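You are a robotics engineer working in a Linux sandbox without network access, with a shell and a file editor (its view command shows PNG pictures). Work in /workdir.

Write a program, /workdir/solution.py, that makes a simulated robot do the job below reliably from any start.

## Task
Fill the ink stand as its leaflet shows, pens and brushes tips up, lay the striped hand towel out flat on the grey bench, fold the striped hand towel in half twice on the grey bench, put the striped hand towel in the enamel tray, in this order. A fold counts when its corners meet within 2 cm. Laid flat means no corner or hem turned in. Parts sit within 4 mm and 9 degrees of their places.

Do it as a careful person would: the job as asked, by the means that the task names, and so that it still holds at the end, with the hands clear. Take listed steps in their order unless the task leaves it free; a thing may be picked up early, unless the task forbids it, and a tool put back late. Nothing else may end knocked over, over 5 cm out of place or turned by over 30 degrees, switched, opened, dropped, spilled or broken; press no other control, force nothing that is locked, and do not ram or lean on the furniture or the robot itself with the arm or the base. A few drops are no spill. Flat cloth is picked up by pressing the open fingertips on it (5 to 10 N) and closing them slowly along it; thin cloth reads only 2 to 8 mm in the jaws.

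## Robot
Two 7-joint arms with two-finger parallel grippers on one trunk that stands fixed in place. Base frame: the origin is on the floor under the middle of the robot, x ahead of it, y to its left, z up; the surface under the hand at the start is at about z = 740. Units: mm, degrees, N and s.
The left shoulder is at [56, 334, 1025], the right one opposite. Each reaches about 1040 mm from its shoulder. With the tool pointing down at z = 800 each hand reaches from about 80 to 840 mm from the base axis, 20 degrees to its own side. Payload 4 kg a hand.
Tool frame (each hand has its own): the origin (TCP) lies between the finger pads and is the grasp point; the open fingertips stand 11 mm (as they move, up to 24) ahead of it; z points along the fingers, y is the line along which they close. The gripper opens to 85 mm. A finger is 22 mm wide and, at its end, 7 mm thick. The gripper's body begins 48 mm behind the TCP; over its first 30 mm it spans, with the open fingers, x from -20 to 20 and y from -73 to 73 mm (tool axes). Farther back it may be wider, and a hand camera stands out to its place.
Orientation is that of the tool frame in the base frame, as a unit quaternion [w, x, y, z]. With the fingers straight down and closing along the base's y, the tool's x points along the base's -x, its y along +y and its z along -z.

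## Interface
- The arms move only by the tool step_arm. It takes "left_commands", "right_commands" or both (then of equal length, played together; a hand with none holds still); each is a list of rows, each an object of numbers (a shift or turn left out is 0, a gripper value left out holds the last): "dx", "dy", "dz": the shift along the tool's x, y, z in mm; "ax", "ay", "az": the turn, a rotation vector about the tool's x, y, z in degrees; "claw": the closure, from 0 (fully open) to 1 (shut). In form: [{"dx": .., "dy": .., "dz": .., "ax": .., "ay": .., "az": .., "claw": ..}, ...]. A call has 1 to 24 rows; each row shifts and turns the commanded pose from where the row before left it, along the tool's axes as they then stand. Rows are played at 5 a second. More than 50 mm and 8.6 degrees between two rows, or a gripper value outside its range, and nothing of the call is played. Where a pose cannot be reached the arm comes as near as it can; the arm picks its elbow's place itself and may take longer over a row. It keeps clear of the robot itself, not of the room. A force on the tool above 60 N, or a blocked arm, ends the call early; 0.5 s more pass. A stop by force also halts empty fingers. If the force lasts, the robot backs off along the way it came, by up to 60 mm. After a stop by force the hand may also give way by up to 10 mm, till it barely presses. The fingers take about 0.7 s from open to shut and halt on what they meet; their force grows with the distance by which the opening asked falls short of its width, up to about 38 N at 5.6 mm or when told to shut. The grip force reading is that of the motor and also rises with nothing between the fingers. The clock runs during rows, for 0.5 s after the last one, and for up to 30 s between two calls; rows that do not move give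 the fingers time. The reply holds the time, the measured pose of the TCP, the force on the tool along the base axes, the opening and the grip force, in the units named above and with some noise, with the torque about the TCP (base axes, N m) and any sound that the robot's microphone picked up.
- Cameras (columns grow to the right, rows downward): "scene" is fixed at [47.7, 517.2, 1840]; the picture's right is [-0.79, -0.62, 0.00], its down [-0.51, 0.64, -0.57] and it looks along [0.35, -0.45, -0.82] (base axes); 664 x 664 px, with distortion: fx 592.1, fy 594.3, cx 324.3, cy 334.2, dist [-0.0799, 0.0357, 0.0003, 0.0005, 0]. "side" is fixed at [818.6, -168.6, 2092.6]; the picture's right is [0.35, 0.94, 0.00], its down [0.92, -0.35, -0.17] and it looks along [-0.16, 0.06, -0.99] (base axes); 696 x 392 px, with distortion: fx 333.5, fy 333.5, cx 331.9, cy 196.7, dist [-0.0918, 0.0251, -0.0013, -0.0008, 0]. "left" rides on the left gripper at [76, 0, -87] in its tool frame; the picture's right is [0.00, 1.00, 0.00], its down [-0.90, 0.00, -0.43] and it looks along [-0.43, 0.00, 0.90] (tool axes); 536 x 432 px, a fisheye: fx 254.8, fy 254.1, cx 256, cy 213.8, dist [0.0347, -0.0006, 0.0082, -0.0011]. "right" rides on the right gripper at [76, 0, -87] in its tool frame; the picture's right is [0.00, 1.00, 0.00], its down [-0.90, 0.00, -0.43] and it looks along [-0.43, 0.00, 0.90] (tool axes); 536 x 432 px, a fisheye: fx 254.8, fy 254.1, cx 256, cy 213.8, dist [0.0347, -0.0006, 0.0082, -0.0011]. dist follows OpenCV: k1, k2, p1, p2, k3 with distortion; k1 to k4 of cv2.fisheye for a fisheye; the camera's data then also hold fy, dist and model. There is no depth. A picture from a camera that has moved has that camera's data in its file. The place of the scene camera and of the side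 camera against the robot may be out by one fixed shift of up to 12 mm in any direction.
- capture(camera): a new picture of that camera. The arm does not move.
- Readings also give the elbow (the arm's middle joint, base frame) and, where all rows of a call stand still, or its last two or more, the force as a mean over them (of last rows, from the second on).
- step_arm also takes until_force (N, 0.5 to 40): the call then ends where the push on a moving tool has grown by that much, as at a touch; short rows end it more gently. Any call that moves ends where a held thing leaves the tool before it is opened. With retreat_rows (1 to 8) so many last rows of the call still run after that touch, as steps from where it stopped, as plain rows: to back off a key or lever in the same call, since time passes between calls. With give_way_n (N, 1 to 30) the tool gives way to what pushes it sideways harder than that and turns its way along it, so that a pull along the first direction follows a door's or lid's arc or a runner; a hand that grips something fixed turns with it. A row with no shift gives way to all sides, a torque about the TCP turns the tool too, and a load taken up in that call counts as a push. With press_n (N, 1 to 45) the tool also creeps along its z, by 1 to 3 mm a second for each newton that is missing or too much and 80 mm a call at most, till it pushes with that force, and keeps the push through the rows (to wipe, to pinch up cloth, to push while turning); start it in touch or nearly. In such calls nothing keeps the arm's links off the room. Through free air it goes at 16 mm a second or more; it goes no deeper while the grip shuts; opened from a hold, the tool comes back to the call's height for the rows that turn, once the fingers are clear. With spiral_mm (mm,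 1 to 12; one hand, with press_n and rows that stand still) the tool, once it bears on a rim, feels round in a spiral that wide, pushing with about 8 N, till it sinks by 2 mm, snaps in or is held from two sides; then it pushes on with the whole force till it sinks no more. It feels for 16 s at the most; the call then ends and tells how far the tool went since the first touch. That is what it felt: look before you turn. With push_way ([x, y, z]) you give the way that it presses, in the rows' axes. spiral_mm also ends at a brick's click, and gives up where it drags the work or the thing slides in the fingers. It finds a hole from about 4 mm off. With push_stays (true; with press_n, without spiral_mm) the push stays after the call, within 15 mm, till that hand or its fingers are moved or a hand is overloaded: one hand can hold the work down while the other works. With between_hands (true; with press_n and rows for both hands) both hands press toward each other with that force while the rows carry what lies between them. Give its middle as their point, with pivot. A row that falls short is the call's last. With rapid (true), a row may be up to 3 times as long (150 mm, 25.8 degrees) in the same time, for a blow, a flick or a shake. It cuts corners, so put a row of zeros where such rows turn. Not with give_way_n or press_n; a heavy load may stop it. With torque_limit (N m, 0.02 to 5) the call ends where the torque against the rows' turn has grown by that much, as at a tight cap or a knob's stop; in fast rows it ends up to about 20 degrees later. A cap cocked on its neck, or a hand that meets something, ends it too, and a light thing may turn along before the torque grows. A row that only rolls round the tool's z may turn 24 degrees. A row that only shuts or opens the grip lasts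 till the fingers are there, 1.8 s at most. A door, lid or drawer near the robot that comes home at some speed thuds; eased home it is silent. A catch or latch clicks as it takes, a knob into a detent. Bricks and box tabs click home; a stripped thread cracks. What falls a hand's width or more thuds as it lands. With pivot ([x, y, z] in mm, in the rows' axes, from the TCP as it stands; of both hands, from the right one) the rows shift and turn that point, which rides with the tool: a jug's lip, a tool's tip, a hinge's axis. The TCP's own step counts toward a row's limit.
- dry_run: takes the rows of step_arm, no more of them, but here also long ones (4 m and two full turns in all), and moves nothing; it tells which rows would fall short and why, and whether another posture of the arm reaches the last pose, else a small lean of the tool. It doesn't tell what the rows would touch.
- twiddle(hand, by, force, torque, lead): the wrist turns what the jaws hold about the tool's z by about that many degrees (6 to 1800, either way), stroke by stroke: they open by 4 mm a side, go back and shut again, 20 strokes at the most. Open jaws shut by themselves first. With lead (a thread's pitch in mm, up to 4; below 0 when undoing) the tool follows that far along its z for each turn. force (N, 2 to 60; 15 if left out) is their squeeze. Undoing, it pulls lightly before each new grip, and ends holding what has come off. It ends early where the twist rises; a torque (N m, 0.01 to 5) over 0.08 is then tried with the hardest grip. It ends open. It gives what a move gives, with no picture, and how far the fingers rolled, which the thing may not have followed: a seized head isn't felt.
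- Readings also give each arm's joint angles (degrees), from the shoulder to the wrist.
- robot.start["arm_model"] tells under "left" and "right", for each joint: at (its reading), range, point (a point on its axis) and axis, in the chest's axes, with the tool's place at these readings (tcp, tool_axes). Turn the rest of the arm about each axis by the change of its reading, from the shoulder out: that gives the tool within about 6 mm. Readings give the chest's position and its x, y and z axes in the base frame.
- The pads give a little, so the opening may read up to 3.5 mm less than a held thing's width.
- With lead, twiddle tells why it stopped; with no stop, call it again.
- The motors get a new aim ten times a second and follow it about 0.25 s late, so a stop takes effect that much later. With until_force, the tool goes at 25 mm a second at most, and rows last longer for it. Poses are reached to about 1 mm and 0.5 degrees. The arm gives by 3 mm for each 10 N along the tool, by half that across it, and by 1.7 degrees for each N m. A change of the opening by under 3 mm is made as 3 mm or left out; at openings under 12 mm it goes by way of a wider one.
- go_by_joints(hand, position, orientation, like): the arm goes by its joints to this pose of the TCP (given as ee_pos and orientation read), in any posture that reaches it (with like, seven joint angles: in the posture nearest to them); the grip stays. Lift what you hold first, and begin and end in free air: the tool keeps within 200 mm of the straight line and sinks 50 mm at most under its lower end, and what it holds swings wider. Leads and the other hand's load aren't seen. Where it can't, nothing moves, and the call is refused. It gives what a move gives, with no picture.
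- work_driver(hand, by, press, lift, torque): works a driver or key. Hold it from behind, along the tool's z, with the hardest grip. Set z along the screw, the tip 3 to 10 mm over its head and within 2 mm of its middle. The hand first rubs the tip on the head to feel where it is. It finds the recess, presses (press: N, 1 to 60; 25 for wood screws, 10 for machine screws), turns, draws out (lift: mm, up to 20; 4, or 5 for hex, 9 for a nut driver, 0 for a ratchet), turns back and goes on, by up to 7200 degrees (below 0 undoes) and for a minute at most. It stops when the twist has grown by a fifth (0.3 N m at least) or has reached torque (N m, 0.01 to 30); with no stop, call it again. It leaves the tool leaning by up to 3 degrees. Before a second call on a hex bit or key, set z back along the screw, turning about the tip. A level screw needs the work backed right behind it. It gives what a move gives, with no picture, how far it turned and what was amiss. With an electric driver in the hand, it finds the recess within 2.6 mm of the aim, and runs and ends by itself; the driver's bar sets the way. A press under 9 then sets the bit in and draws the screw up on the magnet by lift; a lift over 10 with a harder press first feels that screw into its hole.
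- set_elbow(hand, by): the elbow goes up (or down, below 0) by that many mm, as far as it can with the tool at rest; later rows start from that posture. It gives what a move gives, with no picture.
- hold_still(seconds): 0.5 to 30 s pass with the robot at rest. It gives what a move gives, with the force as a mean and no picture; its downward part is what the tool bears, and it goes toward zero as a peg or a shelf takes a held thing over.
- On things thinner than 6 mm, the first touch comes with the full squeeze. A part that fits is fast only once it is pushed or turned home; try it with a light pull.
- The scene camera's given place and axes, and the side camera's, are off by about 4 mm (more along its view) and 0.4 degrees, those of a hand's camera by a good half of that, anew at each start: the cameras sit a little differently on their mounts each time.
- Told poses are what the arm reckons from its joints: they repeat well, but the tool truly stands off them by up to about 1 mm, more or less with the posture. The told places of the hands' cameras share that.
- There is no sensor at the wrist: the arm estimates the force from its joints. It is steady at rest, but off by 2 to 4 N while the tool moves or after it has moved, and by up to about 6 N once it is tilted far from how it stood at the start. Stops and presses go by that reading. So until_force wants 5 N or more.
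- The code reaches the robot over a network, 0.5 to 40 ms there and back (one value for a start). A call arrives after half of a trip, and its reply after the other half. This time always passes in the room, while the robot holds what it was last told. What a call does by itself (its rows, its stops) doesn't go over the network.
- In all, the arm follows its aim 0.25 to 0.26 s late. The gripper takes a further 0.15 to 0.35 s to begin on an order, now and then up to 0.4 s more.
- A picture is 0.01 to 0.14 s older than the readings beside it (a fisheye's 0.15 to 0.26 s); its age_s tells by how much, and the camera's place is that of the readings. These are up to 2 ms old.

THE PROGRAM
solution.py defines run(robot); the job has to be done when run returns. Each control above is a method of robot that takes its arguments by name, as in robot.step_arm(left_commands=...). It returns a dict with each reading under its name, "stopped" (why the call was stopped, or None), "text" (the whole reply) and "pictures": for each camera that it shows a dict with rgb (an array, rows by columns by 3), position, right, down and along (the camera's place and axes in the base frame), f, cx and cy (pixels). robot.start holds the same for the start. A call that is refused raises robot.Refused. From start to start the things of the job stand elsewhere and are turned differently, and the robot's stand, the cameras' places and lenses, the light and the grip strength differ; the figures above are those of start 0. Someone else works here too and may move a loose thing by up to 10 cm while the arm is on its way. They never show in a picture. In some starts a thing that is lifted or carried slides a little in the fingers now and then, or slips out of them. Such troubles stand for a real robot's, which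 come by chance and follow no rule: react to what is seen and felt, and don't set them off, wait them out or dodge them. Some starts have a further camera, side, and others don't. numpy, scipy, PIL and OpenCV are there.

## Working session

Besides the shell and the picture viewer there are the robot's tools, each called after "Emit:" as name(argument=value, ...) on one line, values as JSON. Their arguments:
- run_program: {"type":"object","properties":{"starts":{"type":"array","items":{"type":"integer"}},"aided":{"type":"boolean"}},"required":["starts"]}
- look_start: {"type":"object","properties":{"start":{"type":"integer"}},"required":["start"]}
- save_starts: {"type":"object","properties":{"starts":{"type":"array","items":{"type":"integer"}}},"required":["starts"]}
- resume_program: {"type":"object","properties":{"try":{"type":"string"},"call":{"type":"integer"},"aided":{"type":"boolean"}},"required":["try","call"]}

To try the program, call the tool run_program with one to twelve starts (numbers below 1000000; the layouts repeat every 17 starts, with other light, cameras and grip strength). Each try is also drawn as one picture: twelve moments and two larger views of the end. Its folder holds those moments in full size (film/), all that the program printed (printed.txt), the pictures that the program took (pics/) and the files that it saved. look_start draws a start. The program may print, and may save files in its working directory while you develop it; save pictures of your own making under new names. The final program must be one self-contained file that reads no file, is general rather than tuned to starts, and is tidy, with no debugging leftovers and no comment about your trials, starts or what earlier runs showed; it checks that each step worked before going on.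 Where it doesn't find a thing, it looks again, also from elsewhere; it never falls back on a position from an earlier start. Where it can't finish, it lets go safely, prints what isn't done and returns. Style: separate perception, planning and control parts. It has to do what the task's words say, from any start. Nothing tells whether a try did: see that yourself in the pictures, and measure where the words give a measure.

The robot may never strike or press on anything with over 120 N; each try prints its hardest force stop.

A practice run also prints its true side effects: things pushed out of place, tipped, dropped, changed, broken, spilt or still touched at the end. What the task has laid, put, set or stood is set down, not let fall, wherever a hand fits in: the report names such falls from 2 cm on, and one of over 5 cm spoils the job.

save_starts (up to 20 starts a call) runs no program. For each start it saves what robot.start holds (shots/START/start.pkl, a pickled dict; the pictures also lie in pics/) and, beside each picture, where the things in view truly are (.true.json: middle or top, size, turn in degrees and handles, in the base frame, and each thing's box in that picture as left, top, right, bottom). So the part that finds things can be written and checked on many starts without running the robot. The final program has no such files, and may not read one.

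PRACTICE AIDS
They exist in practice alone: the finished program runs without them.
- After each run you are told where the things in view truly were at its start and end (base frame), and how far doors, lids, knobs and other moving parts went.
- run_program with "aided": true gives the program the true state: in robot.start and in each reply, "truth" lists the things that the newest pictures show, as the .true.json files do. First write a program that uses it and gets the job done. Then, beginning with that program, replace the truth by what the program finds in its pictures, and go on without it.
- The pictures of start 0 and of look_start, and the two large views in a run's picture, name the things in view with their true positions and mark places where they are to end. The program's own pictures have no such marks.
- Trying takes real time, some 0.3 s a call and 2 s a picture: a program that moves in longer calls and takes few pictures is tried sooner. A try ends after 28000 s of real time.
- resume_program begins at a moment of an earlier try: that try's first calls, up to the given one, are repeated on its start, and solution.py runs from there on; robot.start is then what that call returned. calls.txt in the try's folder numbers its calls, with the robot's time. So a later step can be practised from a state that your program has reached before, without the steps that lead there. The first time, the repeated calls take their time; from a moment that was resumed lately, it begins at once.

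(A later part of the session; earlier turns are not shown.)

```bash
cd /workdir; wc -l src/*.py; cat src/e3_towel.py
```

```text
   102 src/a_head.py
   202 src/b1_view.py
   435 src/b2_things.py
   111 src/b3_scene.py
   252 src/b4_towel.py
   128 src/c0_arm.py
   313 src/c1_plan.py
   279 src/c2_towel.py
    20 src/cam.py
   106 src/d_hands.py
   121 src/e1_work.py
   281 src/e2_stand.py
   445 src/e3_towel.py
    27 src/e4_job.py
    15 src/kin.py
    36 src/x1.py
    21 src/x2.py
    30 src/x3.py
    24 src/x4.py
    23 src/x5.py
    25 src/x6.py
    25 src/x7.py
    29 src/y1.py
     9 src/y2.py
     6 src/y3.py
    14 src/y4.py
    27 src/y5.py
    10 src/y6.py
   100 src/z_log.py
  3216 total

class TowelWork:
    """Looking at the towel and taking hold of it, for the three steps that handle it."""

    def __init__(self, worker):
        self.worker, self.hands = worker, worker.hands
        self.holds, self.misses = {}, 0
        worker.survey()
        self.settle()

    @property
    def scene(self):
        return self.worker.scene

    def settle(self):
        """Choose where the towel is to lie, from the latest survey."""
        self.solid = Relief(self.scene, towel=False)
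        self.place = flat_place(self.solid, self.scene)
        self.edge = level_frame((self.scene.front, self.place.point[1]), BENCH_Z, 0.0)

    def find(self):
        """The towel and its free corners. Where it does not show, the whole bench is looked over again."""
        for aside in (0.0, 45.0, -45.0, 0.0):
            middle = self.scene.towel_middle()
            if middle is not None:
                cloth, corners = self.inspect("right", middle if distance(middle, self.place.point) > 70.0 else self.place.point[:2])
                if cloth.area > 0.15 * TOWEL_LENGTH * TOWEL_WIDTH:
                    return cloth, corners
            if self.scene.tray is not None:
                self.fetch_from_tray()
            self.worker.survey(aside)
            self.settle()
        raise Unfinished("the towel was not found on the bench")

    def look_down(self, point):
        return self.worker.look_down("right", point, 345.0, Relief(self.scene), facing=0.0, tilts=(8.0, 20.0)) or self.worker.look("right")

    def look_in_tray(self):
        middle = self.scene.tray.point
        return Cloth(self.look_down(middle), self.scene, middle[:2], TRAY_FLOOR + 8.0, tray=True)

    def fetch_from_tray(self):
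        """If the towel lies in the tray, lift it back onto the bench."""
        def route(hold):
            return [hold.tool.shifted(UP * 150.0), *raise_route(hold, self.place, hold.tool)]

        cloth, tray = self.look_in_tray(), self.scene.tray
        spots = cloth.plan.xy[cloth.stripes() & cloth.plan.inside(footprint(tray, TRAY_SIZE - 90.0))]
        if len(spots) > 200:
            holds = self.plain_holds("right", spots[np.linalg.norm(spots - spots.mean(0), axis=1).argmin()])
            if holds and self.take(holds, route):
                self.carry(route)
            self.give_up_holds()

    def inspect(self, hand, middle):
        """The towel and its free corners, from two looks."""
        cloths = []
        if not self.holds:
            self.worker.make_way_for(hand, Relief(self.scene))
        for aside in (70.0, -20.0):
            pose = viewpoint(hand, self.solid, middle + [0.0, aside * SIDE[hand]], 345.0, 0.0, tilts=(8.0, 20.0))
            if pose is not None:
                self.worker.reach(hand, pose, Relief(self.scene), opening=85.0)
            cloths.append(Cloth(self.worker.look(hand), self.scene, middle))
        corners = [seen_twice(first, second, corner) for first, second in zip(cloths, cloths[::-1]) for corner in first.corners()]
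        corners.sort(key=lambda corner: -corner.score)
        corners = [corner for index, corner in enumerate(corners) if all(distance(corner.point, other.point) > 15.0 for other in corners[:index])]
        self.scene.towel_seen(cloths[-1])
        note("inspect", hand, cloths[-1], corners)
        return cloths[-1], corners

    def easiest(self, holds, route_for):
        """Of several holds for one hand, the one that strains the arm least on the route to come."""
        def strain(hold):
            path = path_through(hold.hand, [hold.tool, hold.tool, *route_for(hold)])
            return max(-2.0, self.hands.arms[hold.hand].best_posture(self.hands.joints(hold.hand), path, self.solid.wall)[1])

        return min(holds, key=strain) if len(holds) > 1 else holds[0]

    def choose(self, choices, route_for):
        """The easiest hold at the first place that has any; where pinches keep missing, at the next places in turn."""
        choices = [holds for holds in choices if holds]
        return self.easiest(choices[self.misses // 2 % len(choices)], route_for) if choices else None

    def corner_holds(self, hand, corner):
        return corner_holds(hand, corner, self.solid, self.scene, other_way=self.misses % 2 == 1)

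    def plain_holds(self, hand, point):
        return plain_holds(hand, point, self.solid, self.scene)

    def holding(self, hand):
        return hand in self.holds and self.worker.has_cloth(hand)

    def take(self, holds, route_for):
        """Pinch the towel with one hand or both; tell whether all have hold."""
        hands, relief = self.hands, Relief(self.scene)
        if len(holds) == 1 and not self.holds:
            self.worker.make_way_for(holds[0].hand, relief)
        for hold in sorted(holds, key=lambda hold: hold.hand != "right"):
            above = hold.tool.shifted(UP * (35.0 if hold.corner else 75.0))
            if not self.worker.reach(hold.hand, above, relief, opening=hold.opening, then=[hold.tool, *route_for(hold)]):
                self.misses += 2
                return False
        held = self.worker.pinch({hold.hand: hold.tool for hold in holds}, holds[0].opening, {hold.hand: hold.shift for hold in holds}, holds[0].grip)
        self.holds.update({hold.hand: hold for hold in holds})
        self.misses = 0 if held else self.misses + 1
        note("took", {hold.hand: (hands.opening(hold.hand), hold.corner and (hold.corner.free, kind_of(hold.corner)[1] * SIDE[hold.hand])) for hold in holds})
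        return held

    def carry(self, route_for, step=25.0, **options):
        """Take every holding hand along its route; tell whether they all got there with the towel."""
        stopped = self.hands.follow({hand: route_for(hold) for hand, hold in self.holds.items()}, step=step, **options)
        self.scene.towel_moved(self.place)
        return stopped is None and all(map(self.holding, self.holds))

    def shake(self, swing):
        """Loosen the folds of the hanging towel."""
        aim = dict(self.hands.aim)
        return self.carry(lambda hold: [aim[hold.hand].shifted(np.multiply(swing, share)) for share in (1, -1, 1, -1, 1, -1, 0, 0)], 140.0, rapid=True)

    def let_go(self, *hands):
        if hands:
            self.hands.stay(hands, 2, opening=30.0)
            self.hands.follow({hand: [self.hands.aim[hand].shifted(UP * 60.0 - self.hands.aim[hand].axes[:, 2] * 30.0)] for hand in hands}, step=25.0)
        for hand in hands:
            del self.holds[hand]

    def spread_ridge(self, hands, opening):
        if hands:
            self.worker.unpinch(hands, opening)
        for hand in hands:
            del self.holds[hand]

    def give_up_holds(self):
        """Whatever still hangs from the hands is first laid in the middle of its place."""
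        hands, place = self.hands, self.place
        for _ in range(3):
            self.let_go(*[hand for hand in self.holds if not self.holding(hand)])
            tips = [tip_of(hands.aim[hand]) for hand in self.holds]
            if all(tip[2] < BENCH_Z + 30.0 and tip[0] > self.scene.front + 10.0 for tip in tips):
                break
            if len(tips) == 2:
                span = distance(*tips) - 15.0
                self.carry(lambda hold: [*diagonal_route(hold, place, span, True), hold.pose(place, 100.0, span / 2, 20.0)])
                continue
            self.worker.make_way_for(next(iter(self.holds)), Relief(self.scene))
            drawn_out = tips[0][2] < BENCH_Z + 70.0 and tips[0][0] > self.scene.front + 30.0
            self.carry(lambda hold: ([] if drawn_out else raise_route(hold, place, hands.aim[hold.hand]) + draw_route(hold, place))
                       + [hold.pose(place, 20.0, 150.0, 18.0, (10.0, 0.0))])
        self.let_go(*self.holds)


class Spreader:
    """The second step: find the two corners of a long hem, let the towel hang from them and lay it out."""

    def __init__(self, work):
        self.work, self.hands = work, work.hands

    def run(self):
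        """The frame of the towel once it lies flat on the bench."""
        work, tried, laid_anew, pair = self.work, [], 0, None
        for _ in range(36):
            cloth, corners = work.find()
            frame, found = open_frame(cloth, corners)
            note("open", frame, list(found), frame and cloth.shear(frame))
            if frame is not None:
                flat = lies_flat(cloth, frame, found, 16.0 if laid_anew < 2 else 26.0)
                if self.touch_up(cloth, frame, found, flat, tried):
                    continue
                if flat:
                    return frame
                corners = hem_to_lay_anew(frame, found, better=laid_anew % 2 == 0)
                laid_anew += 1
            tried = []
            corners = [corner for corner in corners if corner.score > 0.55 and corner.height < 16.0]
            pair = self.long_pair(corners) if frame is not None or pair is None else None
            if pair is None:
                self.work_from_one_corner(cloth, corners)
            elif work.take(pair, self.spread_route):
                span = self.stretch()
                if span is not None and not self.lay_over_edge(span):
                    self.lay_drawn_out(span)
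            work.give_up_holds()
        raise Unfinished("the towel is not laid out flat")

    def touch_up(self, cloth, frame, found, flat, tried):
        """Do one thing that the open towel needs and that is not yet among those `tried`; tell whether there was any."""
        work = self.work
        outline, wanted = (footprint(each, (TOWEL_WIDTH, TOWEL_LENGTH)) for each in (frame, work.place))
        off = np.linalg.norm(outline - wanted, axis=1).max()
        turned_in = [side for side in SIDES if side not in found and side not in tried]
        if tried.count("slide") < 3 and off < 170.0 and (outline[:, 0].min() < work.scene.front + 2.0 or off > (45.0 if flat else 25.0)):
            tried.append("slide")
            self.slide(frame, work.place.shifted([3.0, 0.0, 0.0]))
        elif turned_in and len(found) > 1 and cloth.area > 0.9 * TOWEL_LENGTH * TOWEL_WIDTH:
            tried.append(turned_in[0])
            self.sweep_out(frame, *turned_in[0])
        elif len(found) > 2 and abs(cloth.shear(frame)) > 0.6 and "square" not in tried:
            tried.append("square")
            self.pull_square(frame, cloth.shear(frame))
        else:
            return False
        return True

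    def spread_route(self, hold):
        return [hang_pose(hold, self.work.place, LONG_SPAN), *edge_route(hold, self.work.edge, LONG_SPAN)]

    def long_pair(self, corners):
        """Holds for both hands on two corners whose long hems point at each other."""
        work, pairs = self.work, []
        for left in corners:
            for right in corners:
                across = left.point - right.point
                skew = max(angle_between(right.long, across), angle_between(left.long, -across))
                if left.striped != right.striped and 160.0 < np.linalg.norm(across) < TOWEL_LENGTH + 12.0 and across[1] > 0.5 * abs(across[0]) and skew < 60.0:
                    pairs.append((0.01 * skew - left.score - right.score, left, right))
        for _, left, right in sorted(pairs, key=lambda pair: pair[0]):
            holds = [work.corner_holds(hand, corner) for hand, corner in zip(HANDS, (left, right))]
            if all(holds):
                pair = [work.easiest(choices, self.spread_route) for choices in holds]
                if hands_apart(pair[0].tool, pair[1].tool) > 35.0:
                    return pair
        return None

    def work_from_one_corner(self, cloth, corners):
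        """The right hand keeps one corner while the left tries others. Drawn out, the towel ends in a corner;
        stretched between those two and laid down, it shows the other two."""
        work, place = self.work, self.work.place

        def route(hold):
            return raise_route(hold, place, hold.tool) + draw_route(hold, place) + self.spread_route(hold)

        choices = [work.corner_holds("right", corner) for corner in sorted(corners, key=lambda corner: -corner_merit(corner))]
        anchor = work.choose(choices + [work.plain_holds("right", point) for point in cloth.tips()], route)
        if anchor is None or not work.take([anchor], route) or not self.draw_out() or self.hands.opening("right") > 4.5:
            return
        diagonal_end = None
        for _ in range(4):
            second = self.second_hold(anchor, diagonal_end, *work.inspect("left", place.point[:2]))
            if second is None:
                return
            if not work.take([second], self.spread_route):
                work.let_go(*work.holds.keys() & {"left"})
                continue
            span = self.stretch()
            if span is None or self.lay_over_edge(span):
                return
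            if span < LONG_SPAN - 55.0:
                work.let_go("left")
                diagonal_end, laid = None, self.draw_out()
            else:
                laid = self.lay_drawn_out(span)
                diagonal_end = tip_of(self.hands.aim["left"]) if span > LONG_SPAN + 35.0 else None
                work.let_go("left")
            if not laid:
                return

    def draw_out(self):
        """Let the towel hang from the right hand, shake it and trail it out on the bench; tell whether the hand still has it."""
        work = self.work
        work.worker.make_way_for("right", Relief(work.scene))
        return (work.carry(lambda hold: raise_route(hold, work.place, self.hands.aim["right"]), 30.0) and work.shake([0.0, 45.0, 40.0])
                and work.carry(lambda hold: draw_route(hold, work.place), 30.0))

    def second_hold(self, anchor, diagonal_end, cloth, corners):
        """A hold for the left hand on the other corner of the held hem, or else on the far end of the towel."""
        work, held = self.work, self.hands.aim["right"]
        corners, tips = second_places(anchor.corner, tip_of(held), diagonal_end, corners, cloth.tips())
        choices = [work.corner_holds("left", corner) for corner in corners] + [work.plain_holds("left", point) for point in tips]
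        return work.choose([[hold for hold in holds if hands_apart(hold.tool, held) > 35.0] for holds in choices], self.spread_route)

    def stretch(self):
        """Lift the towel, pull it taut and shake it; the span between the hands, or None."""
        work, hands, place = self.work, self.hands, self.work.place
        span = np.clip(distance(hands.aim["left"].point, hands.aim["right"].point) - 25.0, 235.0, 370.0)
        if not work.carry(lambda hold: [hang_pose(hold, place, span)]):
            return None
        hands.rest()
        work.carry(lambda hold: [hang_pose(hold, place, 435.0)], 5.0, until_force=6.0)
        span = distance(tip_of(hands.pose("left")), tip_of(hands.pose("right"))) - 6.0
        note("stretched", span)
        if all(map(work.holding, HANDS)) and work.carry(lambda hold: [hang_pose(hold, place, span - 35.0)]) and work.shake([50.0, 0.0, 35.0]):
            note("shaken")
            return span
        return None

    def lay_over_edge(self, span):
        """If the hands hold a long hem, lay the towel out; tell whether they did.

        A pinched hem stays turned in. Let go over the bench's edge it falls open; the towel is slid back later.
        """
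        work = self.work
        if not -55.0 < span - LONG_SPAN < 35.0 or not work.carry(lambda hold: edge_route(hold, work.edge, span)[:-1]):
            return False
        if not self.trails_open() or not work.carry(lambda hold: edge_route(hold, work.edge, span)[-1:]):
            return False
        self.hands.stay(HANDS, 4, opening=34.0)
        self.hands.follow({hand: [self.hands.aim[hand].shifted(UP * 50.0)] for hand in HANDS}, step=20.0)
        work.holds.clear()
        note("released")
        return True

    def lay_drawn_out(self, span):
        """Lay down what the hands hold so that the other corners show, the one next to the right hand's on top."""
        work, corner = self.work, self.work.holds["right"].corner
        away = corner is None or kind_of(corner)[1] < 0
        return work.carry(lambda hold: [hang_pose(hold, work.place, span - 10.0), *diagonal_route(hold, work.place, span, away)])

    def trails_open(self):
        """Whether the whole lower hem trails far behind the hands, so that the towel will stay on the bench when let go."""
        for hand in HANDS:
            tip = tip_of(self.hands.aim[hand])[:2]
            cloth = Cloth(self.work.worker.look(hand), self.work.scene, tip + [60.0, -100.0 * SIDE[hand]])
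            wide = cloth.covered(tip + grid([50.0, 75.0, 100.0], -SIDE[hand] * np.array([35.0, 90.0, 150.0]))) > 0.9
            note("trail", hand, cloth, wide, [int(cloth.plan.xy[:, 0, 0][cloth.mask[:, int(cloth.plan.cells(tip - [0, SIDE[hand] * y])[0])]].max(initial=0) - tip[0]) for y in (35, 90, 150)])
            if not wide:
                return False
        return True

    def drag(self, moves):
        """Press the closed fingertips of both hands on the towel and move each from a start to a goal."""
        work, hands = self.work, self.hands
        poses = {hand: sliding_poses(hand, *moves[hand], facing_and_lean(hand, hands.aim[hand].axes)[0], work.solid) for hand in HANDS}
        for hand in HANDS[::-1]:
            if poses[hand] is None or not work.worker.reach(hand, poses[hand][0].shifted(UP * 25.0), work.solid, opening=0.0, then=poses[hand]):
                return
        hands.follow({hand: poses[hand][:1] for hand in HANDS}, until_force=8.0)
        hands.stay(HANDS, 4, press_n=6.0)
        hands.follow({hand: [hands.aim[hand].shifted(end.point - start.point)] for hand, (start, end) in poses.items()}, step=10.0, press_n=6.0)
        hands.follow({hand: [hands.aim[hand].shifted(UP * 40.0)] for hand in HANDS}, step=20.0)
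        hands.forget_press(HANDS)
        note("slid")

    def slide(self, frame, goal):
        """Draw the open towel by its far corners from one frame to another."""
        self.drag({hand: [corner_of(each, 1, SIDE[hand]).inside(48.0, 45.0) for each in (frame, goal)] for hand in HANDS})

    def pull_square(self, frame, shear):
        """Draw the ends of the shorter diagonal apart: the halves of a sheared towel would miss each other."""
        ends = {hand: corner_of(frame, -np.sign(shear) * SIDE[hand], SIDE[hand]).inside(40.0, 30.0) for hand in HANDS}
        pull = 4.0 + 3.6 * min(abs(shear), 4.0)
        self.drag({hand: [end, end + unit(end - frame.point[:2]) * pull] for hand, end in ends.items()})

    def sweep_out(self, frame, x, y):
        """One hand pins the towel while the other strokes outward just above it, to turn back a corner that lies on top."""
        work, hands = self.work, self.hands
        hand, other = HANDS if y > 0 else HANDS[::-1]
        pin = frame.place([0.0, -y * (TOWEL_LENGTH / 2 - 60.0), 0.0])
        poses = {other: sliding_poses(other, pin, pin, 0.0, work.solid), hand: sweeping_poses(hand, corner_of(frame, x, y), 0.0, work.solid)}
        for each in HANDS[::-1]:
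            if poses[each] is None or not work.worker.reach(each, poses[each][0].shifted(UP * 25.0), work.solid, opening=0.0, then=poses[each]):
                return
        for each in (other, hand):
            hands.move(each, poses[each][0].shifted(-UP * 8.0), until_force=7.0)
        start, end = (pose.at_height(hands.pose(hand).point[2] + 2.0) for pose in poses[hand])
        hands.move(hand, start, end, step=10.0)
        hands.follow({each: [hands.aim[each].shifted(UP * 40.0)] for each in HANDS}, step=20.0)
        note("swept")


class Folder:
    """The last two steps. A fold is made by lifting the towel at its middle line and laying it down again."""

    def __init__(self, work):
        self.work, self.hands = work, work.hands

    def run(self, flat):
        """Tell whether the towel lies in the tray, folded twice."""
        solid = self.work.solid
        crease, span = level_frame(flat.point, BENCH_Z, flat.yaw + 90.0), TOWEL_WIDTH - 2 * HEM_OFFSET
        half = self.fold(crease, crease_holds(crease, span, HEM_OPENING, 0.0, solid), span, TOWEL_LENGTH / 2, 63.0)
        if half is None or not half.measures((TOWEL_WIDTH, TOWEL_LENGTH / 2), (15.0, 12.0)):
            return False
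        span = TOWEL_LENGTH / 2 - HEM_OFFSET - CREASE_OFFSET
        crease = level_frame(half.frame.place([half.depth / 2 - CREASE_OFFSET - span / 2, 0.0, 0.0]), BENCH_Z, half.frame.yaw + 90.0)
        packet = self.fold(crease, crease_holds(crease, span, 50.0, TWO_LAYER_GRIP, solid), span, TOWEL_WIDTH / 2, 50.0)
        return packet is not None and packet.measures((TOWEL_LENGTH / 2, TOWEL_WIDTH / 2), (16.0, 17.0)) and self.put_in_tray(packet)

    def fold(self, crease, holds, span, depth, sink):
        """The hands turn the towel in the air, so that it ends with the new crease away from the robot. Return its outline, or None."""
        work, edge = self.work, self.work.edge
        plan = best_drape([Drape(crease, edge.shifted([depth + ahead, 0.0, 0.0]), span - 2.0, depth - 14.0, lean, edge, sink)
                           for lean in (40.0, 34.0, 28.0, 22.0, 15.0) for ahead in (6.0, -6.0)], holds, work.solid)
        note("fold plan", [hold.tilt for hold in holds], plan.lean, plan.end, plan.spare(holds, work.solid))
        if not self.take_all_layers(holds, plan.route):
            return None
        if not any(work.carry(plan.lift_route, step) for step in (20.0, 8.0)) or not work.carry(plan.lay_route, 20.0):
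            return None
        note("fold laid", plan.lean)
        self.hands.stay(HANDS, 2, opening=plan.OPENING)
        self.hands.follow({hand: plan.retreat(hold) for hand, hold in work.holds.items()}, step=15.0)
        work.holds.clear()
        return self.outline(plan.end.place([10.0 - depth / 2, 0.0, 0.0]))

    def take_all_layers(self, holds, route_for):
        """A pinch that reads too thin is spread out and made anew."""
        work, opening = self.work, holds[0].opening
        for _ in range(5):
            if work.take(holds, route_for):
                return True
            if any(hold.hand not in work.holds for hold in holds):
                break
            holds = [hold for hold in holds if not work.worker.has_cloth(hold.hand, hold.grip)]
            work.spread_ridge([hold.hand for hold in holds], opening)
        work.spread_ridge(list(work.holds), opening)
        return False

    def outline(self, middle):
        """The folded towel as it lies about `middle`."""
        cloth = Cloth(self.work.look_down(middle), self.work.scene, middle[:2], BENCH_Z + 5.0)
        self.work.scene.towel_seen(cloth)
        folded = Folded.of(cloth)
        note("fold seen", cloth, folded and folded.frame, folded and folded.breadth, folded and folded.depth, folded and 100 * folded.filled)
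        return folded

    def look_at_tray(self):
        """Update the tray's frame from a look at it, or else from a survey."""
        work = self.work
        for aside in (0.0, 45.0, -45.0):
            tray = work.scene.tray
            if tray is not None:
                tray = find_tray(Plan.around([work.look_down(tray.point)], tray.point, 250.0, BENCH_Z + 20.0, 2.0))
            if tray is not None:
                work.scene.tray = tray
                return
            work.worker.survey(aside)
        if work.scene.tray is None:
            raise Unfinished("the enamel tray was not found")

    def put_in_tray(self, packet):
        """The folded towel is pinched at one end and drawn into the tray."""
        work = self.work
        self.look_at_tray()
        tray, start = work.scene.tray, leading_end(packet)
        hold = Hold("right", trailing_pose(start, 0.0, 12.0), RIDGE_OPENING, np.zeros(2), grip=FOUR_LAYER_GRIP)
        routes = tray_routes(start, tray)
        route = next((route for route in routes if all(reachable("right", pose, 135.0) for pose in route)), routes[-1])
        if not self.take_all_layers([hold], lambda _: route) or not work.carry(lambda _: route, 15.0):
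            return False
        note("fold dragged")
        work.spread_ridge(["right"], RIDGE_OPENING)
        work.scene.towel = None
        cloth = work.look_in_tray()
        note("fold seen", cloth, "in tray", tray, lies_in_tray(cloth, tray))
        return lies_in_tray(cloth, tray)
```

```bash
cd /workdir; cat src/e1_work.py src/c2_towel.py src/e4_job.py
```

```text
class Unfinished(Exception):
    """A step of the job could not be done."""


class Worker:
    """Looking and moving about over the bench, for all steps of the job."""

    PARKED = {"left": Pose(np.array([380.0, 490.0, 1080.0]), tool_axes(-20.0)),
              "right": Pose(np.array([420.0, -390.0, 1080.0]), tool_axes(15.0))}

    def __init__(self, robot):
        self.hands = Hands(robot)
        self.mount_error = {hand: np.zeros(6) for hand in HANDS}
        self.bench_tone = {hand: None for hand in HANDS}
        self.scene = None

    def look(self, hand):
        """A picture is a little older than its readings, so the arm first comes to rest."""
        hands = self.hands
        hands.rest()
        view = View(hands.picture(hand), hands.pose(hand), hands.opening(hand), self.mount_error[hand], self.bench_tone[hand])
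        if self.bench_tone[hand] is None:
            self.bench_tone[hand] = view.bench_tone
        return view

    def reach(self, hand, goal, relief, load=None, opening=None, then=()):
        """Go up as far as the things on the way ask for, across, and down; tell whether the hand arrived.

        Where that, or the poses to come in `then`, would strain the arm, it crosses by its joints into a better posture.
        """
        hands, arm = self.hands, self.hands.arms[hand]
        points = hand_points(85.0) if load is None else np.vstack([hand_points(40.0), load])
        for higher in (0.0, 110.0, None):
            start = hands.aim[hand]
            level = crossing_level(hand, start, goal, relief, points)
            crossing = [pose.at_height(level) for pose in (start, goal) if pose.point[2] < level]
            strain = arm.strain(hands.joints(hand), path_through(hand, [start, *crossing, goal, *then]), relief.wall)
            if strain <= 0.0:
                return hands.move(hand, *crossing, goal, opening=opening) is None
            swing = None if higher is None else swing_route(arm, hands.joints(hand), start, [goal, *then], level + higher, relief, points)
            note("strain", hand, strain, swing and swing.strain, swing and swing.joints)
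            if swing is None or swing.strain > strain - 2.0:
                break
            if swing.leaving.point[2] > start.point[2] + 1.0:
                hands.move(hand, swing.leaving)
            if hands.swing(hand, swing.arrival, swing.joints):
                return hands.move(hand, goal, opening=opening) is None
        if strain > 18.0 or crossing and hands.move(hand, *crossing, opening=opening):
            return False
        return hands.move(hand, goal, opening=opening) is None

    def make_way_for(self, hand, relief):
        other = "left" if hand == "right" else "right"
        if np.linalg.norm(self.hands.aim[other].point - self.PARKED[other].point) > 20.0:
            self.reach(other, self.PARKED[other], relief)

    def travel(self, hand, goal, relief, load=None, opening=None, then=()):
        """Move one hand with the other out of its way."""
        self.make_way_for(hand, relief)
        return self.reach(hand, goal, relief, load, opening, then)

    def look_down(self, hand, point, height, relief, **options):
        pose = viewpoint(hand, relief, point, height, **options)
        if pose is None:
            return None
        load = options.get("load")
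        return self.look(hand) if self.travel(hand, pose, relief, load, opening=85.0 if load is None else None) else None

    def survey(self, aside=0.0):
        """Look over the whole bench from three places; `aside` shifts them for another try."""
        relief = Relief(self.scene)
        left, right, middle = (camera_above(hand, (x + 0.4 * aside, y + aside), 440.0, 0.0, 15.0)
                               for hand, x, y in (("left", 480.0, 280.0), ("right", 480.0, -350.0), ("right", 490.0, -70.0)))
        self.reach("right", right, relief, opening=85.0)
        self.reach("left", left, relief, opening=85.0)
        views = [self.look("left"), self.look("right")]
        self.travel("right", middle, relief)
        views.append(self.look("right"))
        self.scene = read_scene(views, self.scene)

    def pinch(self, tools, opening, inward=None, grip=0.0):
        """Press the open fingertips on the cloth and close them slowly, with a level shift `inward` for each hand; tell whether all hold it.

        A ridge of several layers is closed on only as far as `grip`: squeezed harder, its inner layers are pushed out.
        """
        hands = self.hands
        hands.follow({hand: [tool] for hand, tool in tools.items()}, until_force=10.0)
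        hands.stay(tools, 5, press_n=9.0)
        last = grip + 10.7 if grip else 0.0
        shares = np.linspace(0.0, 1.0, int((opening - last) / 6.1) + 2)[1:]
        openings = [*(opening + (last - opening) * shares), *[grip] * (grip > 0.0)]
        paths = {hand: [hands.aim[hand].shifted(at(inward[hand], 0.0) * (1.0 - width / opening) if inward else 0.0) for width in openings] for hand in tools}
        hands.play(paths, openings, press_n=9.0)
        if not grip and max(hands.opening(hand) for hand in tools) > 4.5:
            hands.stay(tools, 4, opening=0.0, press_n=3.0)
        hands.follow({hand: [hands.aim[hand].shifted(UP * 12.0)] for hand in tools})
        hands.forget_press(tools)
        return all(self.has_cloth(hand, grip) for hand in tools)

    def has_cloth(self, hand, grip=0.0):
        return grip + 0.5 < self.hands.opening(hand) < 30.0

    def unpinch(self, names, opening):
        """The reverse of a pinch, from just above the ground: the fingertips spread the ridge out again."""
        hands = self.hands
        hands.follow({hand: [hands.aim[hand].shifted(-UP * 14.0)] for hand in names}, until_force=7.0)
        hands.stay(names, 3, press_n=7.0)
        openings = np.linspace(16.0, opening, int(opening / 8.0))
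        hands.play({hand: [hands.aim[hand]] * len(openings) for hand in names}, openings, press_n=7.0)
        hands.follow({hand: [hands.aim[hand].shifted(UP * 50.0)] for hand in names})
        hands.forget_press(names)

    def stand_back(self):
        """Leave both hands open and clear of everything; what one still holds is first lowered till it rests."""
        hands = self.hands
        for hand in HANDS:
            if 0.5 < hands.opening(hand) < 45.0 and hands.grip_force(hand) > 2.5:
                hands.move(hand, hands.aim[hand].at_height(BENCH_Z + 20.0), until_force=6.0)
                hands.stay([hand], 3, opening=hands.opening(hand) + 15.0)
        for hand in HANDS:
            self.reach(hand, self.PARKED[hand], Relief(self.scene))

# --------------------------------------------------------------------------------------
# Planning: the towel
# --------------------------------------------------------------------------------------

HEM_OPENING, HEM_DEPTH, HEM_OFFSET, CREASE_OFFSET = 44.0, 27.0, 13.0, 22.0
LONG_SPAN, HANGING = TOWEL_LENGTH - 2 * HEM_OFFSET, 200.0
PAST_EDGE, EDGE_CLEARANCE, EDGE_LEAN = 20.0, 45.0, 32.0
RIDGE_OPENING, RIDGE_INSET = 78.0, 16.0
TWO_LAYER_GRIP, FOUR_LAYER_GRIP = 3.3, 5.8


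def tip_pose(point, facing, lean=(0.0, 0.0)):
    """The tool pose that has the closed fingertips at a point."""
    axes = tool_axes(facing, lean)
    return Pose(np.asarray(point, float) - axes[:, 2] * FINGER_REACH, axes)


def tip_of(pose):
    return pose.place(UP * FINGER_REACH)


def flat_place(relief, scene):
    """The frame of the open towel on the bench, x along its stripes, with the most room for it and the fingers."""
    shares = np.linspace(-0.5, 0.5, 15)
    sides = [(grid([-0.5], shares), 9.0), (grid([0.5], shares), 30.0), (grid(shares, [-0.5, 0.5]), 14.0)]
    rim = np.vstack([points for points, _ in sides]) * [TOWEL_WIDTH, TOWEL_LENGTH]
    wanted = np.concatenate([np.full(len(points), room) for points, room in sides])
    middles = grid(scene.front + TOWEL_WIDTH / 2 + np.arange(4.0, 90.0, 3.0), scene.stand.point[1] + np.arange(-150.0, 200.0, 4.0))
    best = None
    for yaw in np.arange(-16.0, 16.1, 2.0):
        spare = relief.plan.values(relief.room, middles[:, None] + rim @ turn_z(yaw)[:2, :2].T) - wanted
        scores = -np.log(np.exp(-spare / 6.0).sum(1)) * 6.0 - 0.15 * abs(yaw)
        if best is None or scores.max() > best[0]:
            best = scores.max(), level_frame(middles[scores.argmax()], BENCH_Z, yaw)
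    return best[1]


@dataclass
class Hold:
    """A pinch on the towel: where the tool presses, how it shifts while the jaws close, and how far they close."""
    hand: str
    tool: Pose
    opening: float
    shift: np.ndarray
    camera_inward: bool = True
    corner: Corner = None
    tilt: float = 0.0
    grip: float = 0.0

    def pose(self, frame, x, y, height, lean=(0.0, 0.0)):
        """The tool over a point of a frame with its jaws closing along x; y, also of the lean, is towards the hand's own side."""
        side = SIDE[self.hand]
        axes = frame.axes @ turn([0.0, lean[0], 0.0]) @ tool_axes(-90.0 * side * (1.0 if self.camera_inward else -1.0), (0.0, side * (lean[1] + self.tilt)))
        return Pose(frame.place([x, y * side, height]) - axes[:, 2] * FINGER_REACH, axes)

    def near_pose(self, frame, x, y, height, lean=0.0):
        """Close to the robot the wrist has to lean ahead: as little as will do."""
        poses = [self.pose(frame, x, y, height, (more, 0.0)) for more in np.arange(lean, max(lean, 44.0) + 1.0, 2.0)]
        return next((pose for pose in poses if reachable(self.hand, pose.shifted([-6.0, 0.0, 0.0]), 180.0)), poses[-1])


def pinch_pose(hand, point, facing, opening, relief, scene):
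    """A tool with both open fingertips just over the ground, leaning only about the line of its jaws; None if there is none."""
    floor = scene.floor_under(point)
    for tilt in (0.0, 7.0, -7.0, 14.0, -14.0, 21.0, -21.0):
        tool = tip_pose(at(point - way(facing) * 0.3 * tilt, floor + 5.0 + 0.2 * abs(tilt)), facing, way(facing) * tilt)
        fingers = tool.place(box_points((-4, -opening / 2 - 5, FINGER_REACH), (4, opening / 2 + 5, FINGER_REACH)))
        if reachable(hand, tool, 130.0) and fingers[:, 0].min() > scene.front and relief.clearance(tool, hand_points(opening + 2.0)) > 2.0:
            return tool
    return None


def corner_holds(hand, corner, relief, scene, other_way=False):
    """At a corner, closing across its long hem. Where little of it lies free, the outer finger sweeps it up from the bench."""
    depth, shift = (HEM_DEPTH, 0.0) if (corner.free > 46.0) != other_way else (HEM_DEPTH - 13.0, HEM_OPENING / 2)
    point, holds = corner.inside(HEM_OFFSET, depth), []
    for inward in (True, False):
        tool = pinch_pose(hand, point, heading(corner.long * (1.0 if inward else -1.0)), HEM_OPENING, relief, scene)
        if tool is not None:
            holds.append(Hold(hand, tool, HEM_OPENING, corner.short * shift, inward, corner))
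    return holds


def plain_holds(hand, point, relief, scene):
    """From above on whatever lies there, with the jaws turned any way."""
    pointing = heading(at(point, 0.0) - shoulder(hand))
    tools = [pinch_pose(hand, point, pointing + turned, HEM_OPENING, relief, scene) for turned in (0.0, 45.0, -45.0, 90.0, -90.0)]
    return [Hold(hand, tool, HEM_OPENING, np.zeros(2)) for tool in tools if tool is not None][:1]


def sliding_poses(hand, start, goal, facing, relief):
    """Closed fingertips over two points of the bench, turned alike and as near to `facing` as may be; None if there are none."""
    for lean in (0.0, 10.0, 20.0):
        for turned in (0.0, 45.0, -45.0, 90.0, -90.0, 135.0, -135.0, 180.0):
            poses = [tip_pose(at(point, BENCH_Z + 6.0), facing + turned, (lean, 0.0)) for point in (start, goal)]
            if all(reachable(hand, pose, 130.0) and relief.clearance(pose, hand_points(0.0)) > 2.0 for pose in poses):
                return poses
    return None


def sweeping_poses(hand, corner, facing, relief):
    """From the towel out over a corner, as far as there is room."""
    choices = (sliding_poses(hand, corner.inside(55.0, 55.0), corner.inside(end, end), facing, relief) for end in (-4.0, 4.0, 12.0))
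    return next((poses for poses in choices if poses is not None), None)


def hands_apart(first, second):
    """The least distance between two hands at these tool poses."""
    points = hand_points(HEM_OPENING)
    return float(np.linalg.norm(first.place(points)[:, None] - second.place(points), axis=-1).min())


def raise_route(hold, place, tool):
    """Up from where the tool is, till the towel hangs free from one hand."""
    start = place.local(tip_of(tool))
    return [hold.pose(place, 0.4 * start[0], 0.5 * start[1] * SIDE[hold.hand], 230.0, (0.0, 10.0)),
            hold.pose(place, -5.0, -190.0, 465.0, (0.0, 30.0))]


def draw_route(hold, place):
    """Down towards the hand's own side, so that the towel trails out on the bench."""
    return [hold.pose(place, -5.0, -170.0, 400.0, (0.0, 30.0)), hold.pose(place, 10.0, 255.0, 62.0, (0.0, 10.0))]


def hang_pose(hold, place, span):
    return hold.pose(place, -20.0, span / 2, 285.0, (12.0, 0.0))


def drag_way(start, end, length):
    """Distances and heights for the hands: down till what hangs from them lands at `start`, then round it towards `end`."""
    arc = [way(angle) * length * [np.sign(end - start), 1.0] + [start, 0.0] for angle in (90.0, 68.0, 48.0, 28.0)]
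    return [(start, length + 40.0), *arc]


def diagonal_route(hold, place, span, away):
    """Lay what hangs between the hands on the bench and draw it out, going away from the robot or towards it."""
    start, end = (-TOWEL_WIDTH / 2 - 20.0, 100.0) if away else (TOWEL_WIDTH / 2, -100.0)
    steps = [*drag_way(start, end, 150.0 if span > LONG_SPAN + 35.0 else HANGING), (end, 36.0)]
    return [hold.near_pose(place, x, span / 2, height, 6.0) for x, height in steps]


def edge_route(hold, edge, span):
    """From the far side to just beyond the bench's front edge; the last pose but one is a place to look from."""
    start = TOWEL_WIDTH + 10.0
    return [*(hold.near_pose(edge, x, span / 2, height, 5.0) for x, height in drag_way(start, 0.0, HANGING)), hold.near_pose(edge, -PAST_EDGE, span / 2, 14.0)]


def second_places(anchor, held, diagonal_end, corners, tips):
    """Where the other end of the held long hem may be: corners, then mere tips, the likeliest first.

    Failing that the far end will do, unless the towel has just been laid down by that diagonal.
    """
    def beyond(point):
        return distance(point, held) > TOWEL_LENGTH + 4.0

    def fits(corner):
        return distance(corner.point, held) > 265.0 if anchor is None else corner.striped != anchor.striped and distance(corner.point, held) > 180.0

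    corners = [corner for corner in corners if corner.score > 0.5 and corner.height < 16.0 and fits(corner)]
    corners.sort(key=lambda corner: beyond(corner.point) - corner_merit(corner))
    tips = [tip for tip in tips if distance(tip, held) > 220.0]
    if diagonal_end is None:
        return corners, sorted(tips, key=lambda tip: -distance(tip, held))[:2]
    across = way(heading(diagonal_end - held) + 90.0)

    def aside(point):
        return abs((point - held[:2]) @ across)

    return ([corner for corner in corners if aside(corner.point) > 70.0 and not beyond(corner.point)],
            sorted((tip for tip in tips if aside(tip) > 70.0), key=lambda tip: -aside(tip))[:2])


def hem_to_lay_anew(frame, found, better):
    """The ends of the better long hem of an open towel, or of the worse. One that is turned in is taken farther along."""
    far, near = (((x, 1) in found) + ((x, -1) in found) for x in (1, -1))
    x, ends = 1 if far == near or (far > near) == better else -1, []
    for y in (1, -1):
        end = corner_of(frame, x, y)
        end.point, end.striped = found[x, y].point if (x, y) in found else end.inside(36.0, 0.0), y > 0
        ends.append(end)
    return ends


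@dataclass
class Drape:
    """How to lift the towel by a crease and lay it down again, drawn out along the x of `end`.

    `start` and `end` are frames with their origin between the hands, which are `span` apart along y; `length` hangs
    below them. The lower hem is sunk by `sink` beyond an `edge` and drawn over it, so that it cannot tuck under.
    """
    start: Pose
    end: Pose
    span: float
    length: float
    lean: float
    edge: Pose
    sink: float

    OPENING = 22.0

    def low(self, hold):
        """The height of the fingertips' middle when the lower one is just over the ground."""
        return 4.0 + (self.OPENING / 2 + 7.0) * np.sin(np.radians(self.lean)) + 0.1 * abs(hold.tilt)

    def lift_route(self, hold):
        """Up till the towel hangs free, and round to beyond the edge."""
        shift, swing = self.edge.place([-EDGE_CLEARANCE, 0.0, 0.0]) - self.start.point, wrap(self.edge.yaw - self.start.yaw)
        return [hold.pose(level_frame(self.start.point + shift * share, self.edge.point[2], self.start.yaw + swing * share),
                          0.0, self.span / 2, self.length + 42.0, (EDGE_LEAN * share, 0.0)) for share in np.linspace(0.0, 1.0, 9)]

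    def lay_route(self, hold):
        half, low, radius = self.span / 2, self.low(hold), self.length - self.sink
        arc = [(-EDGE_CLEARANCE, radius), (0.0, radius), *(way(angle) * radius for angle in (60.0, 35.0))]
        ending = [(-20.0, low + 14.0, self.lean), (0.0, low, self.lean)]
        return [*(hold.pose(self.edge, x, half, height, (EDGE_LEAN, 0.0)) for x, height in arc),
                *(hold.pose(self.end, x, half, height, (lean, 0.0)) for x, height, lean in ending)]

    def route(self, hold):
        return self.lift_route(hold) + self.lay_route(hold)

    def retreat(self, hold):
        """Off the cloth along the fingers without lifting it, then up."""
        lean = self.lean
        ahead, up = np.sin(np.radians(lean)) * 36.0, np.cos(np.radians(lean)) * 24.0
        return [hold.pose(self.end, ahead, self.span / 2, self.low(hold) + up, (0.8 * lean, 0.0)),
                hold.pose(self.end, 1.2 * ahead, self.span / 2, self.low(hold) + 75.0, (0.5 * lean, 0.0))]

    def spare(self, holds, relief):
        """The room that the hands have at the end, in mm; far below 0 if it is out of reach."""
        body = hand_points(self.OPENING)
        body = body[body[:, 2] < 0.0]
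        return min(relief.clearance(pose, body) if reachable(hold.hand, pose, 135.0) else -500.0
                   for hold in holds for pose in self.lay_route(hold)[4:] + self.retreat(hold))


def best_drape(plans, holds, relief):
    """The first of these plans that leaves the hands room, or else the least cramped."""
    return max(plans, key=lambda plan: min(6.0, plan.spare(holds, relief)))


def crease_holds(crease, span, opening, grip, relief):
    """Both hands on a crease that is to be, the left at its near end, with their wrists tilted clear of each other and of things."""
    body = hand_points(opening)
    body = body[body[:, 2] < 0.0]

    def hold_at(hand, tilt):
        hold = Hold(hand, None, opening, np.zeros(2), hand == "left", None, tilt, grip)
        hold.tool = hold.pose(crease, 0.0, span / 2, 5.0 + 0.1 * abs(tilt))
        return hold

    def merit(holds):
        room = min(relief.clearance(hold.tool, body) if reachable(hold.hand, hold.tool) else -500.0 for hold in holds)
        return min(room, hands_apart(*(hold.tool for hold in holds)) - 18.0, 8.0) - 0.05 * sum(abs(hold.tilt) for hold in holds)

    return max(([hold_at("left", left), hold_at("right", right)] for left in (0.0, 7.0, 14.0, 21.0) for right in (0.0, 7.0, -7.0, -14.0)), key=merit)


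def trailing_pose(frame, x, height, lean=0.0):
    """The fingertips over the x of a frame, the jaws closing across it and the camera looking back."""
    axes = frame.axes @ turn([0.0, lean, 0.0]) @ tool_axes(180.0)
    return Pose(frame.place([x, 0.0, height]) - axes[:, 2] * FINGER_REACH, axes)


def leading_end(packet):
    """Where to pinch a ridge into the folded towel's right end, as a frame with x pointing out of that end."""
    return level_frame(packet.frame.place([packet.depth / 2 - TOWEL_WIDTH / 4 - 2.0, RIDGE_INSET - packet.breadth / 2, 0.0]), BENCH_Z, packet.frame.yaw - 90.0)


def tray_routes(start, tray):
    """Ways to draw the folded towel over the tray's side and across it. It stays low, for hanging free it would curl up."""
    middle = level_frame(tray.point, TRAY_FLOOR, wrap(tray.yaw, 180.0) - 90.0)
    end, routes = TRAY_SIZE[1] / 2 - RIDGE_INSET - 7.0, []
    for aside in sorted((-25.0, 0.0, 25.0), key=lambda aside: abs(aside - middle.local(start.point)[1])):
        across = middle.shifted(middle.axes[:, 1] * aside)
        before = np.clip(across.local(start.point)[0] + 50.0, -135.0, -95.0)
        steps = [(before, 62.0, -20.0), (-70.0, 62.0, -20.0), (25.0, 52.0, -15.0), (end, 30.0, -5.0), (end, 12.0, 0.0)]
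        routes.append([trailing_pose(start, 0.0, 56.0, -16.0), *(trailing_pose(across, *step) for step in steps)])
    return routes


def put_towel_away(worker):
    """Lay the towel out, fold it and put it in the tray. After a fold that went wrong it is laid out anew."""
    work = TowelWork(worker)
    for _ in range(5):
        if Folder(work).run(Spreader(work).run()):
            return
        note("again")
        work.give_up_holds()
    raise Unfinished("the towel does not lie folded in the tray")


def run(robot):
    worker = Worker(robot)
    filler = StandFiller(worker)
    steps = [("fill the ink stand", filler.run),
             ("lay out the towel, fold it twice and put it in the tray", lambda: put_towel_away(worker)),
             ("see that the ink stand is still filled", filler.fill)]
    try:
        worker.survey()
        while steps:
            steps[0][1]()
            del steps[0]
    except (Unfinished, robot.Refused) as trouble:
        print(f"Stopped, {trouble}. Not done: " + "; ".join(name for name, _ in steps) + ".")
    worker.stand_back()
```

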